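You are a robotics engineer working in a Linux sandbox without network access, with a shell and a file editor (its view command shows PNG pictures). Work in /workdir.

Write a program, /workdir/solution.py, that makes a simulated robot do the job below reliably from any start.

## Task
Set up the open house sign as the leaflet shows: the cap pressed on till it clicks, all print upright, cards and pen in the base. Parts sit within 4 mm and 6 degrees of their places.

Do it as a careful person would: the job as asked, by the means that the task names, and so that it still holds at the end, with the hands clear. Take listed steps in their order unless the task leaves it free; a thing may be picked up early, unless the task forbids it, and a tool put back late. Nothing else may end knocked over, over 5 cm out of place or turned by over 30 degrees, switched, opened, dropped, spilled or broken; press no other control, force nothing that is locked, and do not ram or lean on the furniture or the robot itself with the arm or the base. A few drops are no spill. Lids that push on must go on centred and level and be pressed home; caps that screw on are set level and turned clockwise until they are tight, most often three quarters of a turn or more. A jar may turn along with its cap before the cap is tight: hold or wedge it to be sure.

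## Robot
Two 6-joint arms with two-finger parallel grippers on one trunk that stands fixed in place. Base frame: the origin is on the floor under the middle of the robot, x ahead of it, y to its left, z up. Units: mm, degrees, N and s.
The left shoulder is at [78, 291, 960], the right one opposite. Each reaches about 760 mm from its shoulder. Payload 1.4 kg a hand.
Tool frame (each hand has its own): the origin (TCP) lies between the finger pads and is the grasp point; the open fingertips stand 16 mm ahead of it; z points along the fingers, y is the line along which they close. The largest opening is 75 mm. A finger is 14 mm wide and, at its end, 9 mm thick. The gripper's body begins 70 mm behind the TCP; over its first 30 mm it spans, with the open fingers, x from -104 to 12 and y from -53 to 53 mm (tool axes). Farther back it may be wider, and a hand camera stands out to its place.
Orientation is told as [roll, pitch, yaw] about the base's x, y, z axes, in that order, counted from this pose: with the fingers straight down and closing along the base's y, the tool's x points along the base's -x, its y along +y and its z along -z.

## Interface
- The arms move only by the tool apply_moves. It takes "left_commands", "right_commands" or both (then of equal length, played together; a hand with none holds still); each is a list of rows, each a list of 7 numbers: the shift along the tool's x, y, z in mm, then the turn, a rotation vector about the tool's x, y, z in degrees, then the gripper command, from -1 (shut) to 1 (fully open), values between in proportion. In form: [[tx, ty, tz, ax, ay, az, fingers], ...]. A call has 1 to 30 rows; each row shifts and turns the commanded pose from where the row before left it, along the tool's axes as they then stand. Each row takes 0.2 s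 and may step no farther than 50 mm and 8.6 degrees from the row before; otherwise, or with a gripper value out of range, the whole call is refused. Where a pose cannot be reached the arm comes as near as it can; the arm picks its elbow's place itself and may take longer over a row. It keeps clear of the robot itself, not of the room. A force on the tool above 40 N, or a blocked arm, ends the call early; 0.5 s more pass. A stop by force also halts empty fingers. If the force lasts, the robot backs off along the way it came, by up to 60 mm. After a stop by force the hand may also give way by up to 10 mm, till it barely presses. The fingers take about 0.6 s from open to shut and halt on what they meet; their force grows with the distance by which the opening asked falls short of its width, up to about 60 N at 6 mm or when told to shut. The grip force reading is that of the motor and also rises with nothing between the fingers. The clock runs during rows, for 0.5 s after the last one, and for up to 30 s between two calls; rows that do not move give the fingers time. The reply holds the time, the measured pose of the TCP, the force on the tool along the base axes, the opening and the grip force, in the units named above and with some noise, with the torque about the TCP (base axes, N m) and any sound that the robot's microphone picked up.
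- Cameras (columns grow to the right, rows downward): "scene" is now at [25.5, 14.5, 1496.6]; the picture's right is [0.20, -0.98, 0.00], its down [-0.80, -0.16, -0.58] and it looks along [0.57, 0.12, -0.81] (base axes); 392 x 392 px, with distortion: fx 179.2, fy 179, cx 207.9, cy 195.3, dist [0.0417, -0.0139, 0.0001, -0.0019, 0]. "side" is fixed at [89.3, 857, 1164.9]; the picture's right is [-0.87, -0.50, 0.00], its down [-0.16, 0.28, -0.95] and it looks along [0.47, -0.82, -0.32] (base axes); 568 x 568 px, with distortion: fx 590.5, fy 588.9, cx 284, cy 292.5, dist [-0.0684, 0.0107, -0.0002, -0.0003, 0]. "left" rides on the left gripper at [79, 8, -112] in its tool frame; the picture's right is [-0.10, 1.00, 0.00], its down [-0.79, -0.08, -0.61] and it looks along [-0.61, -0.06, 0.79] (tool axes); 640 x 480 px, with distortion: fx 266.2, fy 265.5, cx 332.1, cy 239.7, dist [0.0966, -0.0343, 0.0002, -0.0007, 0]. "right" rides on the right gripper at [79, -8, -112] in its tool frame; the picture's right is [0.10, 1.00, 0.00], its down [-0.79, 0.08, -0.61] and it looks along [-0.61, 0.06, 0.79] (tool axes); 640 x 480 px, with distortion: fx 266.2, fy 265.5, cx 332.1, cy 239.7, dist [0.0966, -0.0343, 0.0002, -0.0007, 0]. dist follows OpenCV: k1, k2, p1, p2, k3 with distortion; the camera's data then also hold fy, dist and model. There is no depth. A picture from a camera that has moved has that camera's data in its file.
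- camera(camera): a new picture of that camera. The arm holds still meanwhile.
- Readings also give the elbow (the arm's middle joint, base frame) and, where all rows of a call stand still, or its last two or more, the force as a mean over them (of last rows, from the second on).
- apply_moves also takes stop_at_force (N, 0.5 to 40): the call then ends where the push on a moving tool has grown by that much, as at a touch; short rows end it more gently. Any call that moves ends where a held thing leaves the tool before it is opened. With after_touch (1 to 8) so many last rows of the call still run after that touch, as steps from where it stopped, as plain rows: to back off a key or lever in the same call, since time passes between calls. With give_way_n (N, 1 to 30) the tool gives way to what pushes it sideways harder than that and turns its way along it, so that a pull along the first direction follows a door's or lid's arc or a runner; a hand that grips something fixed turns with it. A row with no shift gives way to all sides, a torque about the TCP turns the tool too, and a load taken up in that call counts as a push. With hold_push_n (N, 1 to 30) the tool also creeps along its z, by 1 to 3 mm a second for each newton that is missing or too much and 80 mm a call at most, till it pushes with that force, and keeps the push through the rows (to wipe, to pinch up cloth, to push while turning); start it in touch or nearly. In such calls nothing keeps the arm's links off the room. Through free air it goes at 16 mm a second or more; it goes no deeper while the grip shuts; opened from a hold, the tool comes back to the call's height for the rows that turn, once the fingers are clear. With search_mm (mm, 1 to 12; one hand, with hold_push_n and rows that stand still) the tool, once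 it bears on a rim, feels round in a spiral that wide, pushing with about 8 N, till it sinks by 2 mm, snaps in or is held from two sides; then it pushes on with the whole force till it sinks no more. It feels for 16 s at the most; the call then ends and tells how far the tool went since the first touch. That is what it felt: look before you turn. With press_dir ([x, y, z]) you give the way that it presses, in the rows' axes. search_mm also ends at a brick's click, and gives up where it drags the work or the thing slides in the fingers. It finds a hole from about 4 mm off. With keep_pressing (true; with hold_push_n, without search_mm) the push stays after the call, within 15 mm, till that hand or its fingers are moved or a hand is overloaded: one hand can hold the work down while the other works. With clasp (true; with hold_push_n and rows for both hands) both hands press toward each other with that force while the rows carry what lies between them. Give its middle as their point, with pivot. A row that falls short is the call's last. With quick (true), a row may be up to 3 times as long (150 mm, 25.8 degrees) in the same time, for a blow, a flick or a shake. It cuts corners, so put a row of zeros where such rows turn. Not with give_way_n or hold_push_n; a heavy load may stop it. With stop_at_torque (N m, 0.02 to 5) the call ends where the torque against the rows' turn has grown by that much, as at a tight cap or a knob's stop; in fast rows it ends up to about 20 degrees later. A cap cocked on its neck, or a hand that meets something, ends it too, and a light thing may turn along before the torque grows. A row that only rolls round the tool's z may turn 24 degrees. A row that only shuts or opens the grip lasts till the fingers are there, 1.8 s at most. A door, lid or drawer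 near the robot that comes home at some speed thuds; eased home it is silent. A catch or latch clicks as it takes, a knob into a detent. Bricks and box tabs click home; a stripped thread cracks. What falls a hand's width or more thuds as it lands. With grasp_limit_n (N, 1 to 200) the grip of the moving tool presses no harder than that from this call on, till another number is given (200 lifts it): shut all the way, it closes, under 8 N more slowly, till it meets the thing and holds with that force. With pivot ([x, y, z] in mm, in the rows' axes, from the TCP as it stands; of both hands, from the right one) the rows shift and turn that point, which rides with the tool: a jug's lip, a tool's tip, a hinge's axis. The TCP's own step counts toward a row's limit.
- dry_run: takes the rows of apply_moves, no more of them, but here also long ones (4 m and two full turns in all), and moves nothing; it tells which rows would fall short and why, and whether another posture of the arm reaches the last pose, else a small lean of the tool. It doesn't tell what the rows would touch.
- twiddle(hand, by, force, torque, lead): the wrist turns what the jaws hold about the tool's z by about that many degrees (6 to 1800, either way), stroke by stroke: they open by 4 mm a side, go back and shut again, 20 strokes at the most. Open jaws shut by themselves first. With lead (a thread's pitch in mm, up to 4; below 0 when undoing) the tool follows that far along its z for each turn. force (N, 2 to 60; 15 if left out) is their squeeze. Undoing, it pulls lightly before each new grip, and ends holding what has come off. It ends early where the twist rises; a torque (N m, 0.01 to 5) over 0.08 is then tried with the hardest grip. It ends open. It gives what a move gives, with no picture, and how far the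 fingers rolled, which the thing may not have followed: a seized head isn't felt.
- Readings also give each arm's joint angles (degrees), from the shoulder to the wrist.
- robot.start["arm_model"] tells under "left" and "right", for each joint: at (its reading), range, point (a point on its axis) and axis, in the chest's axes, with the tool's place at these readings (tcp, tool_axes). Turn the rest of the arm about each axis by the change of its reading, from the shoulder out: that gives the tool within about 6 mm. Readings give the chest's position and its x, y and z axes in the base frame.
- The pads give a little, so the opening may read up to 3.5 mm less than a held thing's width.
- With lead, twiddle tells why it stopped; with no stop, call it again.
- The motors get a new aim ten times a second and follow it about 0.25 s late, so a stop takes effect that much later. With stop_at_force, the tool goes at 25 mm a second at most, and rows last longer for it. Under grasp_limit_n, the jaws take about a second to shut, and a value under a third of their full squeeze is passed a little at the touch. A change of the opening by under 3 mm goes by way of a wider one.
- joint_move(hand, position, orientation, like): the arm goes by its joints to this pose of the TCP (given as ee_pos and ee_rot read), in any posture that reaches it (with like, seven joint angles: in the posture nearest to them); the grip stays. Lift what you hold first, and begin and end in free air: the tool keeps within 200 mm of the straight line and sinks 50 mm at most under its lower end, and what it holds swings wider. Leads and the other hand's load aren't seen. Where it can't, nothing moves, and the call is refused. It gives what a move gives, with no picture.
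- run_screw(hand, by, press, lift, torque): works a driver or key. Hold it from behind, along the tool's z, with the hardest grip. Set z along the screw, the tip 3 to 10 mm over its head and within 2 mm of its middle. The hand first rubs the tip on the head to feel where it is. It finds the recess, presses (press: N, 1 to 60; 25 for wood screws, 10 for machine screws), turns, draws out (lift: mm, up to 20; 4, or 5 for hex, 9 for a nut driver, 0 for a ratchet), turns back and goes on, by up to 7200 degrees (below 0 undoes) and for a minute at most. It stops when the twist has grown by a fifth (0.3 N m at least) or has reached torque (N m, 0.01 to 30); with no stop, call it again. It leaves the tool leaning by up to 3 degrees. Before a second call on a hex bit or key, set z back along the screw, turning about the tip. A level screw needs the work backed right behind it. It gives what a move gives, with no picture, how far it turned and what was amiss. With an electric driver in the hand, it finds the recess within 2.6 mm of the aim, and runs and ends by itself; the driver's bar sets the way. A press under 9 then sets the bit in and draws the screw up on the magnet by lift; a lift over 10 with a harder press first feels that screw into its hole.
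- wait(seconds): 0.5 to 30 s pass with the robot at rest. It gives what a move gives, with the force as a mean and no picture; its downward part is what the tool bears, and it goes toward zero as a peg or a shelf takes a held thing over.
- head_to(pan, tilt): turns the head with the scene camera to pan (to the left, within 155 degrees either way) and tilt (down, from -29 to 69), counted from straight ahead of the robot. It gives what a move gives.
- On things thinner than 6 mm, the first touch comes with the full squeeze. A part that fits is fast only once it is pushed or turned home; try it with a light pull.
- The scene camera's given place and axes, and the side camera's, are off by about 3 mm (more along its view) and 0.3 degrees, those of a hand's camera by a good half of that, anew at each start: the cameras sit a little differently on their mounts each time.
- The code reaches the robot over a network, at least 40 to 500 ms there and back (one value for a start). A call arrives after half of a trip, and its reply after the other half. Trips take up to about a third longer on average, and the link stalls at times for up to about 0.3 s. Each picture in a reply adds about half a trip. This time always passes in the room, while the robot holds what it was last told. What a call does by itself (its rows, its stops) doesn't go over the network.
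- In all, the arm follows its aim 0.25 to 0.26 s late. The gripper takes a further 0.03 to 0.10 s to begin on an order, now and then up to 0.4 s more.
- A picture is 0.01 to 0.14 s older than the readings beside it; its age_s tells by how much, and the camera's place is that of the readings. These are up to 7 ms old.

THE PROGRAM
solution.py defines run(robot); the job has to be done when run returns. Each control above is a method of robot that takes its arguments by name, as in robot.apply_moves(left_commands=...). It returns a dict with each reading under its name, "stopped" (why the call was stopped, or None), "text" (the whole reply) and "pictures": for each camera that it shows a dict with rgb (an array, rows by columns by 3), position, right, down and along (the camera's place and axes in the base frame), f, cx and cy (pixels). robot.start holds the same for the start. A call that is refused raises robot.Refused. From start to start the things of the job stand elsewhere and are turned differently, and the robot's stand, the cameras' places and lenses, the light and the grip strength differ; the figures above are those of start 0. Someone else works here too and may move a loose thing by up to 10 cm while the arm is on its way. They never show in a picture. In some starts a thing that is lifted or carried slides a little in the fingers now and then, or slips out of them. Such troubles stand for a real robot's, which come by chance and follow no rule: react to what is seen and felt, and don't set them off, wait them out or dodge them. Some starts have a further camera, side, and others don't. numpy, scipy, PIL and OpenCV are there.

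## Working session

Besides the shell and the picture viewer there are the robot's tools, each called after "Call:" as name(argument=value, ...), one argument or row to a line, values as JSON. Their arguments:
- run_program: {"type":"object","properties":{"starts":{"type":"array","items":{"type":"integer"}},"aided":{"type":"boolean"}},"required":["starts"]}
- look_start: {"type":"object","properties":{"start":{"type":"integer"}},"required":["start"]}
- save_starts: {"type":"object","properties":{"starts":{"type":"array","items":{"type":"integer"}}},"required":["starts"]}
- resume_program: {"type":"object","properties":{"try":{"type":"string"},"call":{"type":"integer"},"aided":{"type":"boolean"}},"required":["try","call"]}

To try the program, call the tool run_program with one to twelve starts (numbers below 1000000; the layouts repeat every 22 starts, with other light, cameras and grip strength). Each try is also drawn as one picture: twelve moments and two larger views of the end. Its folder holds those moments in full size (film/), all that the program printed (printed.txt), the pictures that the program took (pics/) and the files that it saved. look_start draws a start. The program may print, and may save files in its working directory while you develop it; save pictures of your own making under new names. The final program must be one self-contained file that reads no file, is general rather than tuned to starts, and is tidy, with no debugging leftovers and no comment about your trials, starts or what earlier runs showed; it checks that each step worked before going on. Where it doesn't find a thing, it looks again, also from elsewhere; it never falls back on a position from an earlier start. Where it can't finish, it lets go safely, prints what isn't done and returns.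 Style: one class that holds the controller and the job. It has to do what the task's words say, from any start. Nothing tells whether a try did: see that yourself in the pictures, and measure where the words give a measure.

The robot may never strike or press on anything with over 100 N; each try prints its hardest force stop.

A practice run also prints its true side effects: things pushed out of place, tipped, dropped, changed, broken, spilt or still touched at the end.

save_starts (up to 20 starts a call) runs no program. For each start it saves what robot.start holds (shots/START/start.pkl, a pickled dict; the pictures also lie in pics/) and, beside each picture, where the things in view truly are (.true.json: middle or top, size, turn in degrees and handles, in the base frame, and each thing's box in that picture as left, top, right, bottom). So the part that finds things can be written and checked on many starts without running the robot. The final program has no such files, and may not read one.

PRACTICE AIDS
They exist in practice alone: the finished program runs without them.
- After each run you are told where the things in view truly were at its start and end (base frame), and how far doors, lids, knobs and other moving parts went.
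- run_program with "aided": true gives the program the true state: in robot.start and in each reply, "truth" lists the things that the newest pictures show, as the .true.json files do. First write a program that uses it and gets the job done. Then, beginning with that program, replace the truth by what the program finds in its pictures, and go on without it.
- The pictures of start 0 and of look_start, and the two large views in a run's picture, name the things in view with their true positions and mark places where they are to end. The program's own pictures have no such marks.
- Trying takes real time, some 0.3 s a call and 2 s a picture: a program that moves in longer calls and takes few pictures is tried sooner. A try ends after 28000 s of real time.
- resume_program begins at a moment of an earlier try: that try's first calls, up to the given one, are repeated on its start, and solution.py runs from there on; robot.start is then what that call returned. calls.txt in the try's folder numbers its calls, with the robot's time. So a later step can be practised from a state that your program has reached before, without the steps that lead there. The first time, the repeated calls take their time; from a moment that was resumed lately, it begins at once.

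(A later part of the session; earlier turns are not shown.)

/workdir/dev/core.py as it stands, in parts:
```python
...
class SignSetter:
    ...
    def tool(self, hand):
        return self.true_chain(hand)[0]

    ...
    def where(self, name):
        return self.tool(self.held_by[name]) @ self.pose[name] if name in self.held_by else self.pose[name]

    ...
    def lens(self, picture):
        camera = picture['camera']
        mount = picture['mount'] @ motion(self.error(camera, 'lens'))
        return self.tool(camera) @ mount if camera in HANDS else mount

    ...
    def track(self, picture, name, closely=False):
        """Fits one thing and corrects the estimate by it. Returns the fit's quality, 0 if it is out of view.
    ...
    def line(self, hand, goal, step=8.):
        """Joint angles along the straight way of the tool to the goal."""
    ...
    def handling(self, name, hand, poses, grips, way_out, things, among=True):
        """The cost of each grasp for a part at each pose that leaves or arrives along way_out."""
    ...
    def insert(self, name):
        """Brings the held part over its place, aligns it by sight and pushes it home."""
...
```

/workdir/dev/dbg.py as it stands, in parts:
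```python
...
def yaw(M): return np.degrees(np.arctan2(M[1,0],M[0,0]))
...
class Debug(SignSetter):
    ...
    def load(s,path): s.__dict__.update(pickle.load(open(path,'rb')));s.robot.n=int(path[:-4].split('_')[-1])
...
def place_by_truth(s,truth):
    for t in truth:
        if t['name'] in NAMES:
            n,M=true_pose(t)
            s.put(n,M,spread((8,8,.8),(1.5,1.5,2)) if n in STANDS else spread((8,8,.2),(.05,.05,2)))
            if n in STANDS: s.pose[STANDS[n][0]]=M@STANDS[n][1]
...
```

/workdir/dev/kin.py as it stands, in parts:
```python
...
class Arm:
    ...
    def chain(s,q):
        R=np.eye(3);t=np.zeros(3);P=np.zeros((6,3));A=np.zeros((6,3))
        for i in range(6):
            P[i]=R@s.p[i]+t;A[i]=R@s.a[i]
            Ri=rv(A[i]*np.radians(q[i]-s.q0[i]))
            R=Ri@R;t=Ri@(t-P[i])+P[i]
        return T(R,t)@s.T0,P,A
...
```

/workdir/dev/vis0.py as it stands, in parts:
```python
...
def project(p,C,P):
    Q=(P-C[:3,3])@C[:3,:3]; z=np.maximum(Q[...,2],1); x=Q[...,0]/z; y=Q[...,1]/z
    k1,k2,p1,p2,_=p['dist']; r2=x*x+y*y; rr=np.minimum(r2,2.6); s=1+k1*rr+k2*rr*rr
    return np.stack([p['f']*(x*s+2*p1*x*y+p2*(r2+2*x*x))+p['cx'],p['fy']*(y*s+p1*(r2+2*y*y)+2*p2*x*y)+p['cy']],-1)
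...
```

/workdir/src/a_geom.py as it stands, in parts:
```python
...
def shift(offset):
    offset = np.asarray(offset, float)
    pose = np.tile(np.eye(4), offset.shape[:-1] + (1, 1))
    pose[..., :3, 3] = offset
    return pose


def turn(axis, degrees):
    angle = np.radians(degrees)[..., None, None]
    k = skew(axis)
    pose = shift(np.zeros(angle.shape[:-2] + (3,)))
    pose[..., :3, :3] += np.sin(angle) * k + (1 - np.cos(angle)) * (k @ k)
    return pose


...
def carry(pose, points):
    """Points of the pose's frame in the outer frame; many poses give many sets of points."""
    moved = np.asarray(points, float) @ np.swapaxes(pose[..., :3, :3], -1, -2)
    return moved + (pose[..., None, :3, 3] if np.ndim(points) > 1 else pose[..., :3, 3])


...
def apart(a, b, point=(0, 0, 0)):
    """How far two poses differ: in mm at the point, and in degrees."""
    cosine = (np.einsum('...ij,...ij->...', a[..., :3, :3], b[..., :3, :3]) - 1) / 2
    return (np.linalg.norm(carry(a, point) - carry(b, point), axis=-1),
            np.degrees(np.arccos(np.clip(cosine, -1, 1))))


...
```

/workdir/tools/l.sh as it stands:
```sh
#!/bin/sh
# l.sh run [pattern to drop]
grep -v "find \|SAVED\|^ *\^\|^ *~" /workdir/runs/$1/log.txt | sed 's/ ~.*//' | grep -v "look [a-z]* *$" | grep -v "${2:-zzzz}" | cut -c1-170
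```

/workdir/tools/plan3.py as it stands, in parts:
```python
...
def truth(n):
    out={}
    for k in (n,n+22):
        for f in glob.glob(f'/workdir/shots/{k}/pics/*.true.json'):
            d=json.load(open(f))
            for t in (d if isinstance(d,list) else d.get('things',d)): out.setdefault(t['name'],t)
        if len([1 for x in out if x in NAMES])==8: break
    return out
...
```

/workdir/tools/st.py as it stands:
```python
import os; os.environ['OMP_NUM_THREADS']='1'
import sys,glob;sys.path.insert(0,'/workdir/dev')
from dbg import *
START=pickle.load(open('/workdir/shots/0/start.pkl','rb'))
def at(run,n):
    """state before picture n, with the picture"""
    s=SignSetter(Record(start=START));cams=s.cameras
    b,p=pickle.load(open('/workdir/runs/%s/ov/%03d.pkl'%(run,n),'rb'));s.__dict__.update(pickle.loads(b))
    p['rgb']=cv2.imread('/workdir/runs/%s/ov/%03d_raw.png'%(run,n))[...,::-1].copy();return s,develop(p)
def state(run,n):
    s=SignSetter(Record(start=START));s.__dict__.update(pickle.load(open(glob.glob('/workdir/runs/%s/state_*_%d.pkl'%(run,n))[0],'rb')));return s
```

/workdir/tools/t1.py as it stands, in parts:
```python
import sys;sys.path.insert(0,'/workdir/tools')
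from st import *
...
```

View /workdir/view/a.png

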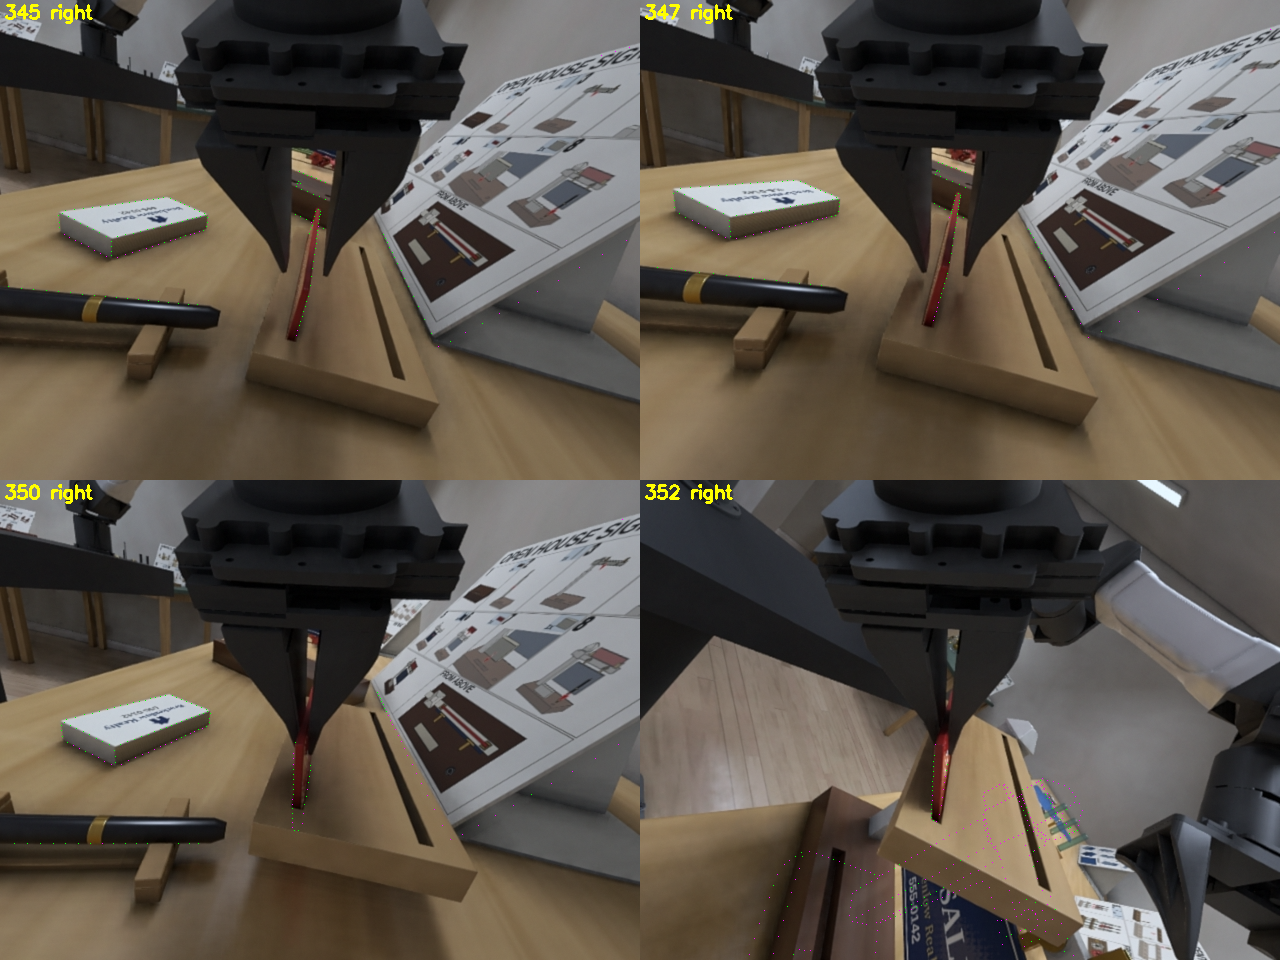

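```bash
cd /workdir; cat tools/plan3.py; cat > tools/t2.py <<'E'
import sys;sys.path.insert(0,'/workdir/tools')
from st import *
t=[]
for a in sys.argv[1:]:
    run,n=a.split(':');s,p=at(run,int(n))
    if 'strip' not in s.held_by: s.track(p,'strip')
    M=s.where('holder');lens=s.lens(p)
    uu,vv=np.meshgrid(np.arange(-105,105,1/3),np.arange(55,-55,-1/3))
    P=carry(M,np.c_[uu.ravel(),vv.ravel(),np.full(uu.size,18)]);u=project(p,lens,P).reshape(*uu.shape,2)
    im=cv2.remap(np.ascontiguousarray(p['rgb'][...,::-1]),np.float32(u),None,cv2.INTER_CUBIC)
    for x in range(-100,101,20): cv2.line(im,((x+105)*3,0),((x+105)*3,8),(0,255,255),1);cv2.putText(im,str(x),((x+105)*3+2,18),0,.4,(0,255,255),1)
    for z in range(-50,51,10): cv2.putText(im,'-%d'%z,(0,(55-z)*3+4),0,.4,(0,255,255),1)
    cv2.putText(im,a,(60,320),0,.5,(0,255,255),1)
    t.append(im)
cv2.imwrite('/workdir/view/a.png',np.vstack([np.hstack(t[i:i+2]) for i in range(0,len(t),2)]))
E
grep -a -A6 "TAKE strip" runs/025_start6/log.txt runs/025_start0/log.txt runs/024_start8/log.txt | grep "look\|TAKE" | cut -c1-70 | head -30
```

```text
import os; os.environ['OMP_NUM_THREADS']='1'
import sys,glob;sys.path.insert(0,'/workdir/dev')
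from dbg import *
import json
def truth(n):
    out={}
    for k in (n,n+22):
        for f in glob.glob(f'/workdir/shots/{k}/pics/*.true.json'):
            d=json.load(open(f))
            for t in (d if isinstance(d,list) else d.get('things',d)): out.setdefault(t['name'],t)
        if len([1 for x in out if x in NAMES])==8: break
    return out
def make(n):
    st=pickle.load(open(f'/workdir/shots/{n}/start.pkl','rb'));s=SignSetter(Record(start=st))
    f='/workdir/runs/022_start%d/found.pkl'%(88+n if n>11 else 110+n)
    if os.path.exists(f): s.put('leaflet',pickle.load(open(f,'rb'))['pose']['leaflet'],0)
    else:
        P=[develop(s.register('scene',st['pictures']['scene']))];s.prepare(P);s.put('leaflet',s.search('leaflet',P,RESTS['leaflet'])[0].pose,0)
    for h in HANDS: s.aim[h]=s.q[h]=PARKED
    place_by_truth(s,truth(n).values());s.keep_out=SURROUNDINGS
    s.mark_area();return s
def chain_of(s,name,ends_of):
    txt='';starts=s.picking(name,s.things())
    try:
        for k in range(5):
            h,g,m=s.first_move(name,starts,ends_of());txt+=h[0]+str(g)
            if m is None: break
            if m[1] is None: txt+='T';s.pose[name]=m[0];starts=s.picking(name,s.things())
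            else: txt+='H';starts={k:np.full(len(GRASPS[name].grip),np.inf) for k in HANDS};starts[OTHER[h]][m[1]]=0
    except Setback: txt+='FAIL'
    return txt
if __name__=='__main__':
  for n in map(int,sys.argv[1:]):
    s=make(n);t=time.time();b=s.pose['base'];c0=s.outlook(b);p=s.better_place()
    out='%d L%s %s %d %.0f'%(n,s.pose['leaflet'][:2,3].round(),b[:2,3].round(),yaw(b),c0)
    if p is not None:
        out+=' -> %s %d %.0f '%(p[:2,3].round(),yaw(p),s.outlook(p))+chain_of(s,'base',lambda:{h:s.handling('base',h,p[None],s.grips('base'),45*Z,s.things('base'))[0] for h in HANDS});s.pose['base']=p
    out+=' (%.0fs)'%(time.time()-t);t=time.time()
    for name,j in JOINS.items():
        out+=' %s %s'%(name[:3],chain_of(s,name,lambda:{h:c.min(0) for h,c in s.joining(name,s.things(name)).items()}));s.pose[name]=s.pose[j.on]@j.seat
    print(out,'(%.0fs)'%(time.time()-t),flush=True)
runs/025_start6/log.txt:[265] TAKE strip right 93
runs/025_start6/log.txt-[268] look right strip 0.79[-2.1 -0.8 -0.9] ~ 
runs/025_start6/log.txt-[270] look right strip 0.75[-2.4 -1.  -1.1] ~ 
runs/025_start6/log.txt-[272] look right strip 0.81[-2.3 -1.3 -0.4] ~ 
runs/025_start6/log.txt-[279] look right strip 0.85[ 0.3 -1.6 -0.7] ~ 
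runs/025_start6/log.txt:[281] TAKE strip left 6
runs/025_start6/log.txt-[284] look left strip 0.88[ 0.8  1.3 -1.4] ~ b
runs/025_start6/log.txt-[285] look right strip 0.75[ 0.5  1.3 -1.1] ~ 
runs/025_start6/log.txt-[287] look left strip 0.67[ 0.2  1.5 -0.9] ~ b
runs/025_start6/log.txt-[288] look right strip 0.80[ 0.1  1.5 -0.9] ~ 
runs/025_start6/log.txt-[290] look left strip 0.67[ 1.   0.5 -2.4] ~ b
runs/025_start0/log.txt:[1060] TAKE strip left 6
runs/025_start0/log.txt-[1064] look left strip 0.83[-4.8  3.6 -0.2] ~ 
runs/025_start0/log.txt-[1066] look left strip 0.89[-3.7  0.5 -0.4] ~ 
runs/025_start0/log.txt-[1068] look left strip 0.92[-4.4  2.8 -0.5] ~ 
runs/025_start0/log.txt-[1073] look left strip 0.91[-3.9  1.7  1. ] ~ 
runs/025_start0/log.txt:[1187] TAKE strip right 138
runs/025_start0/log.txt-[1189] look right strip 0.88[-3.6  1.   0.6] ~
runs/025_start0/log.txt-[1190] look left strip 0.79[-1.7 -8.2 -0.2] ~ 
runs/025_start0/log.txt-[1192] look right strip 0.87[-2.   1.2 -0.5] ~
runs/025_start0/log.txt-[1193] look left strip 0.92[-2.3  1.2 -0.3] ~ 
runs/025_start0/log.txt-[1195] look right strip 0.64[-2.4  1.1 -0.6] ~
runs/025_start0/log.txt:[1206] TAKE strip left 6
runs/025_start0/log.txt-[1210] look left strip 0.78[-2.3 -0.1 -0.3] ~ 
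runs/025_start0/log.txt-[1211] look right strip 0.86[-1.9 -0.6 -0.4] ~
runs/025_start0/log.txt-[1213] look left strip 0.76[-3.5  0.7  0. ] ~ 
runs/025_start0/log.txt-[1214] look right strip 0.90[-3.6  0.7  0. ] ~
runs/025_start0/log.txt-[1216] look left strip 0.78[-4.1  0.4 -0.9] ~ 
runs/024_start8/log.txt:[255] TAKE strip left 12
runs/024_start8/log.txt-[260] look left strip 0.88[-2.7  0.6 -0.3] ~ b
```

```bash
cd /workdir; python3 tools/t2.py 026_start9:343 025_start6:268 025_start6:279 025_start0:1073 024_start8:260 024_start8:268; cat > tools/t3.py <<'E'
import sys;sys.path.insert(0,'/workdir/tools')
from plan3 import *
for n in range(22):
    T=truth(n)
    st=pickle.load(open(f'/workdir/shots/{n}/start.pkl','rb'));s=SignSetter(Record(start=st))
    for h in HANDS: s.aim[h]=s.q[h]=PARKED
    place_by_truth(s,T.values());s.keep_out=SURROUNDINGS
    if 'strip' not in s.pose: print(n,'none');continue
    M=s.pose['strip'];G=GRASPS['strip'];ok=(apart(G.grip,G.reach)[1]<1)&(G.width<5)
    things=s.things('strip','panel','holder');out=[]
    for back in (0,-3,-6):
      for d in range(0,80,5):
        P=shift(-d*X)@M@turn(X,back)
        c=min(s.handling('strip',h,P[None],G.grip,45*Z,things,ok).min() for h in HANDS)
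        if c<3.5: break
      out.append(d)
    print(n,M[:2,3].round(),round(yaw(M)),out,'pen',s.pose['pen'][:2,3].round() if 'pen' in s.pose else '')
E
python3 tools/t3.py
```

```text
0 [ 531. -216.] -70 [0, 0, 0] pen [ 316. -156.]
1 [515. -39.] -90 [0, 0, 0] pen [318. -93.]
2 [491.  -3.] -92 [0, 0, 0] pen [ 285. -131.]
3 [ 514. -197.] -79 [0, 0, 0] pen [ 330. -220.]
4 [549.  46.] -87 [0, 0, 0] pen [277. -75.]
5 [ 585. -113.] -73 [0, 0, 0] pen [ 329. -157.]
6 [ 569. -207.] -96 [0, 0, 0] pen [ 394. -274.]
7 [594.   5.] -82 [0, 0, 0] pen [ 379. -168.]
8 [524. -48.] -68 [0, 0, 0] pen [ 288. -111.]
9 [ 606. -212.] -90 [25, 40, 50] pen [ 437. -315.]
10 [ 526. -206.] -105 [0, 0, 0] pen [ 294. -130.]
11 [551. -26.] -88 [0, 0, 0] pen [ 328. -188.]
12 [ 596. -212.] -111 [0, 0, 0] pen [ 395. -265.]
13 [598. -33.] -75 [0, 0, 0] pen [ 372. -134.]
14 [530. -30.] -116 [0, 0, 0] pen [ 326. -188.]
15 [494. -62.] -89 [0, 0, 0] pen [ 237. -137.]
16 [ 493. -137.] -80 [0, 0, 0] pen [ 291. -231.]
17 [ 550. -205.] -89 [0, 0, 0] pen [ 321. -324.]
18 [ 643. -196.] -108 [0, 0, 15] pen [ 424. -237.]
19 [566. -77.] -77 [0, 0, 0] pen [ 413. -220.]
20 [ 514. -122.] -89 [0, 0, 0] pen [ 236. -199.]
21 [538. -15.] -111 [0, 0, 0] pen [ 284. -121.]
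```

View /workdir/view/a.png

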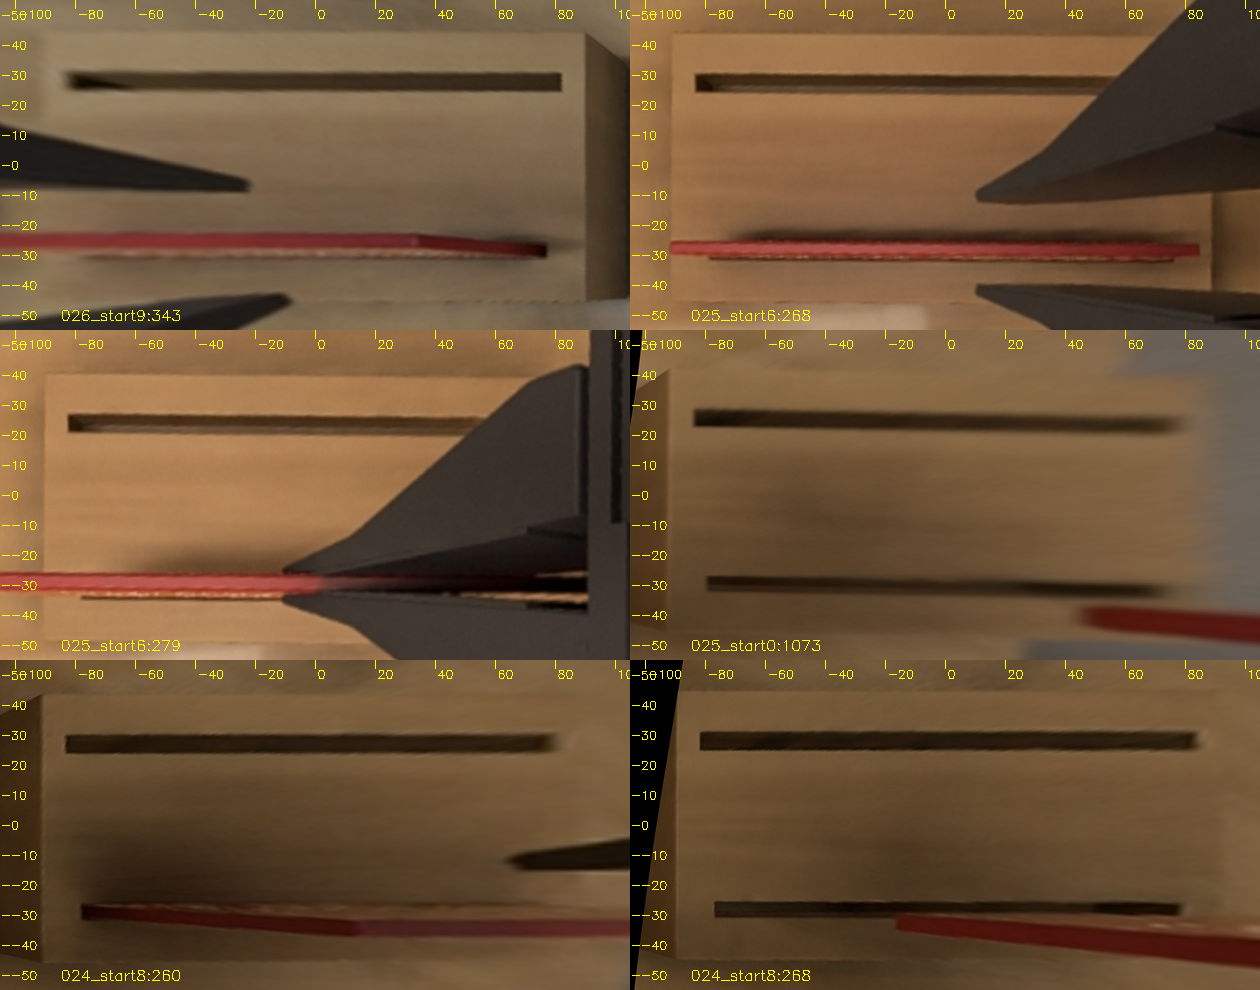

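```bash
cd /workdir; sh tools/l.sh 026_start5 | sed -n '/^\[25\] TAKE/,/^\[150\]/p' | grep -v "watch\|tracked" | cut -c1-150 | head -70; cat > tools/t2.py <<'E'
import sys;sys.path.insert(0,'/workdir/tools')
from st import *
for run,n in (('026_start5',35),('026_start5',95),('026_start5',105),('026_start9',50),('026_start9',53),('026_start9',64)):
    s=state(run,n)
    for h in HANDS:
        print(run,n,h,'q',s.q[h],'lag',s.lag(h),'aim-tool mm,deg',np.round(apart(chain(h,s.q[h])[0],chain(h,s.aim[h])[0]),1),s.tool(h)[:3,3])
s=state('026_start5',25);print(s.area)
im=np.full((700,1100,3),255,np.uint8)
f=lambda P:np.int32(np.c_[800-P[:,1],880-P[:,0]])
for n,M in s.things().items():
    for b in SHAPES[n].boxes:
        P=carry(M,np.array(list(itertools.product(*b.T))));cv2.polylines(im,[cv2.convexHull(f(P))],True,(0,0,0))
    cv2.putText(im,n,tuple(f(carry(M,SHAPES[n].centre)[None])[0].tolist()),0,.5,(0,0,255))
cv2.rectangle(im,*map(tuple,f(np.array(s.area)).tolist()),(0,200,0))
for a,b in s.clutter: cv2.rectangle(im,*map(tuple,f(np.array([a,b])).tolist()),(200,0,0))
cv2.imwrite('view/a.png',im)
E
python3 tools/t2.py
```

```text
[25] TAKE base left 7
[27] look left base 1.00[ 3.7  4.1 -0.1]
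[29] look left base 0.96[ 3.7  4.4 -0.1]
[31] look left base 0.86[ 3.8  4.4 -0.1]
[32] settle left 1 miss [ 0.7  0.   0.3 -0.1  0.  -0.4]
[33] grip left 0 -> 15.9 60.0
[35] look left base 0.91[ 4.5  4.7 -0.2]
[35] in hand [-1.3 -0.2 -0.4  0.8 -0.3  0.2] width 15.9 lag [-0.3 -5.  -2.9  0.  -0.3 -0.2]
[35] SETBACK base no way to bring it to its place ['work', 'bring', 'bring', 'first_move']
[36] grip right 75.0 -> 75.0 0.1
[37] look left base 0.90[4.3 5.3 0.2]
[38] look left base 0.92[ 4.5  5.3 -0.5]
[39] look left base 0.87[ 4.8  5.3 -0.3]
[39] PLACE [568.2 189.7] -151 77 [558.  140.3] -24 38
[39] SETBACK base no way to bring it to its place ['work', 'bring', 'bring', 'first_move']
[40] grip right 75.0 -> 75.0 0.0
[41] look left base 0.89[ 4.   5.4 -0.7]
[52] look left base 0.87[1.8 1.7 2.7]
[52] PLACE [301.7 493. ] -136 inf [568.7 179.8] -34 39
[52] SETBACK base no way to bring it to its place ['work', 'bring', 'bring', 'first_move']
[53] grip right 75.0 -> 75.0 0.1
[53] LAY base [543.9 189.9 740. ] -167
[57] look left base 0.96[2.8 4.8 0.1]
[60] grip left 24.2 -> 23.6 0.0
[62] look left base 0.98[ 3.5  4.7 -0. ]
[64] look left base 0.91[4.3 5.3 0.1]
[66] look left base 0.88[4.1 4.5 0. ]
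[66] PLACE [545.1 190.5] -167 inf [558.6 185.5] -18 38
[66] SETBACK base no way to bring it to its place ['work', 'bring', 'bring', 'first_move']
[67] grip left 75.0 -> 74.6 0.1
[68] grip right 75.0 -> 75.0 0.1
[85] PLACE [544.6 190.5] -167 62 [553.3 202. ] -24 39
[85] TAKE base left 7
[87] look left base 1.00[ 3.9  4.5 -0.1]
[89] look left base 0.97[ 3.9  4.5 -0.1]
[91] look left base 0.94[ 3.9  4.5 -0.1]
[92] settle left 1 miss [0.4 0.  0.7 0.1 0.1 0.2]
[93] grip left 0 -> 15.7 59.6
[95] look left base 0.94[ 3.1  5.2 -0.5]
[95] in hand [-0.6  0.2 -1.1  0.5 -0.1 -0.4] width 15.7 lag [-0.2 -4.7 -3.2  0.6 -0.6  0.9]
[95] LAY base [578.6 171.8 740. ] -93
[100] look left base 1.00[ 4.1  5.4 -0.5]
[103] REPLY apply_moves None ["left hand out of reach, approached as far as the arm can: row 1 (row 1: the arm can't take that pose from this posture;
[105] SETBACK base the arm fell short ['work', 'bring', 'bring', 'lay', 'lay', 'release', 'grip', 'grip', 'send']
[106] grip left 36.0 -> 35.9 0.2
[107] grip right 75.0 -> 75.0 0.0
[124] PLACE [576.3 171.7] -93 inf [565.1 180.8] -25 39
[124] TAKE base left 1
[128] look left base 0.25[-52.7  12.7  -0.1]
[129] look left base 0.31[-52.7  12.7  -0.1]
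[129] SETBACK base it is not where it was ['work', 'bring', 'bring', 'take', 'take', 'confirm']
[130] grip left 35.8 -> 35.9 0.0
[131] grip right 75.0 -> 75.0 0.0
[150] look right base 0.85[ 3.1  5.6 -0.1]
026_start5 35 left q [ 8.  57.9 54.3 59.8 98.1 36.8] lag [-0.3 -5.  -2.9  0.  -0.3 -0.2] aim-tool mm,deg [60.5  7.9] [549.8 231.3 818.7]
026_start5 35 right q [ 8.4 34.9 63.5 66.4 73.7 51. ] lag [ 0.3  0.6  0.3 -1.5 -0.9  0.7] aim-tool mm,deg [7.6 1.1] [ 501.4 -151.6  980.3]
026_start5 95 left q [ 7.5 51.7 65.7 52.4 94.9 21.5] lag [-0.2 -4.7 -3.2  0.6 -0.6  0.9] aim-tool mm,deg [57.9  7.5] [532.5 239.2 819.8]
026_start5 95 right q [39.7 27.1 78.2 62.3 75.2 78.5] lag [-0.  -2.   1.2 -1.6 -0.6 -0.5] aim-tool mm,deg [10.1  2.7] [337.   50.4 971.4]
026_start5 105 left q [ 14.8  61.3  55.5  68.9 104.  103.3] lag [ 0.   0.  -0.1  0.1 -0.   0. ] aim-tool mm,deg [0.4 0. ] [529.8 177.  785.6]
026_start5 105 right q [-45.2  -0.   90.1  70.2  89.8  -0.2] lag [-0.  -0.1  0.1 -0.   0.1 -0. ] aim-tool mm,deg [0.6 0.1] [ 278.2 -524.3 1046.4]
026_start9 50 left q [-45.2   0.1  89.8  70.5  90.1  -0.2] lag [-0.2 -1.4  1.   0.7  0.9  1.1] aim-tool mm,deg [9.  1.6] [ 268.2  521.2 1044. ]
026_start9 50 right q [ 26.   51.5  72.6  28.2  49.  -48.7] lag [ 0.3 -5.  -3.   1.1 -2.6  0.6] aim-tool mm,deg [67.9  7.1] [510.   16.5 812.6]
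026_start9 53 left q [-45.2   0.1  89.9  70.5  89.9  -0.2] lag [ 0.   0.  -0.  -0.   0.1  0. ] aim-tool mm,deg [0.1 0.1] [ 267.5  521.  1044. ]
026_start9 53 right q [ 27.3  50.2  55.7  31.6  82.6 -13.9] lag [ 0.  -0.9 -0.3 -2.8 -0.3  0.1] aim-tool mm,deg [21.6  4. ] [591.7 -10.  902.3]
026_start9 64 left q [-45.2   0.1  89.9  70.5  89.9  -0.3] lag [0. 0. 0. 0. 0. 0.] aim-tool mm,deg [0. 0.] [ 267.5  521.2 1044. ]
026_start9 64 right q [ 43.4  61.5  57.   37.4 133.3  75.6] lag [ 0. -0.  0.  0.  0.  0.] aim-tool mm,deg [0.3 0. ] [532.4  36.5 805.4]
(array([ 331.3, -224.1]), array([709.1, 484.6]))
```

View /workdir/view/a.png

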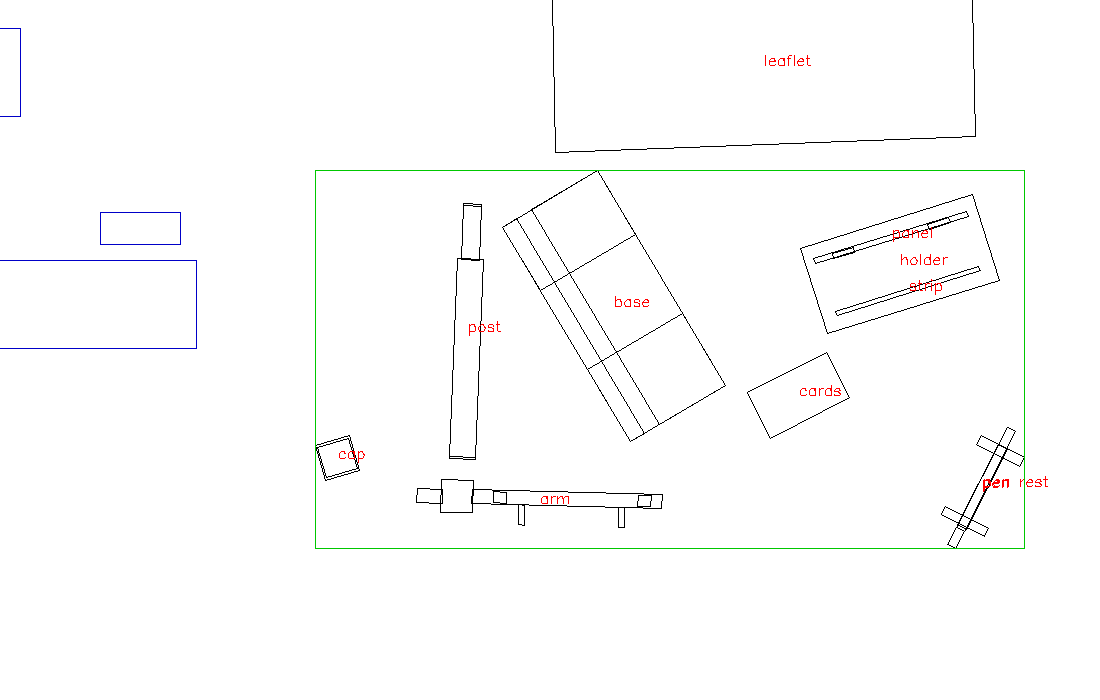

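```bash
cd /workdir; ls; wc -l src/*.py dev/dbg.py; df -h /workdir | tail -1; nproc; free -g
```

```text
dev
geo.pkl
geo0.pkl
pics
runs
shots
solution.py
src
start0
tools
view
   163 src/a_geom.py
   189 src/b_shapes.py
   264 src/c_vision.py
   111 src/d_job.py
   551 src/e_class.py
   136 src/f_plan.py
   260 src/g_work.py
   181 src/h_run.py
   123 dev/dbg.py
  1978 total
/dev/vda        252G  4.0G   78G   5% /
2
               total        used        free      shared  buff/cache   available
Mem:               3           0           3           0           0           3
Swap:              0           0           0
```

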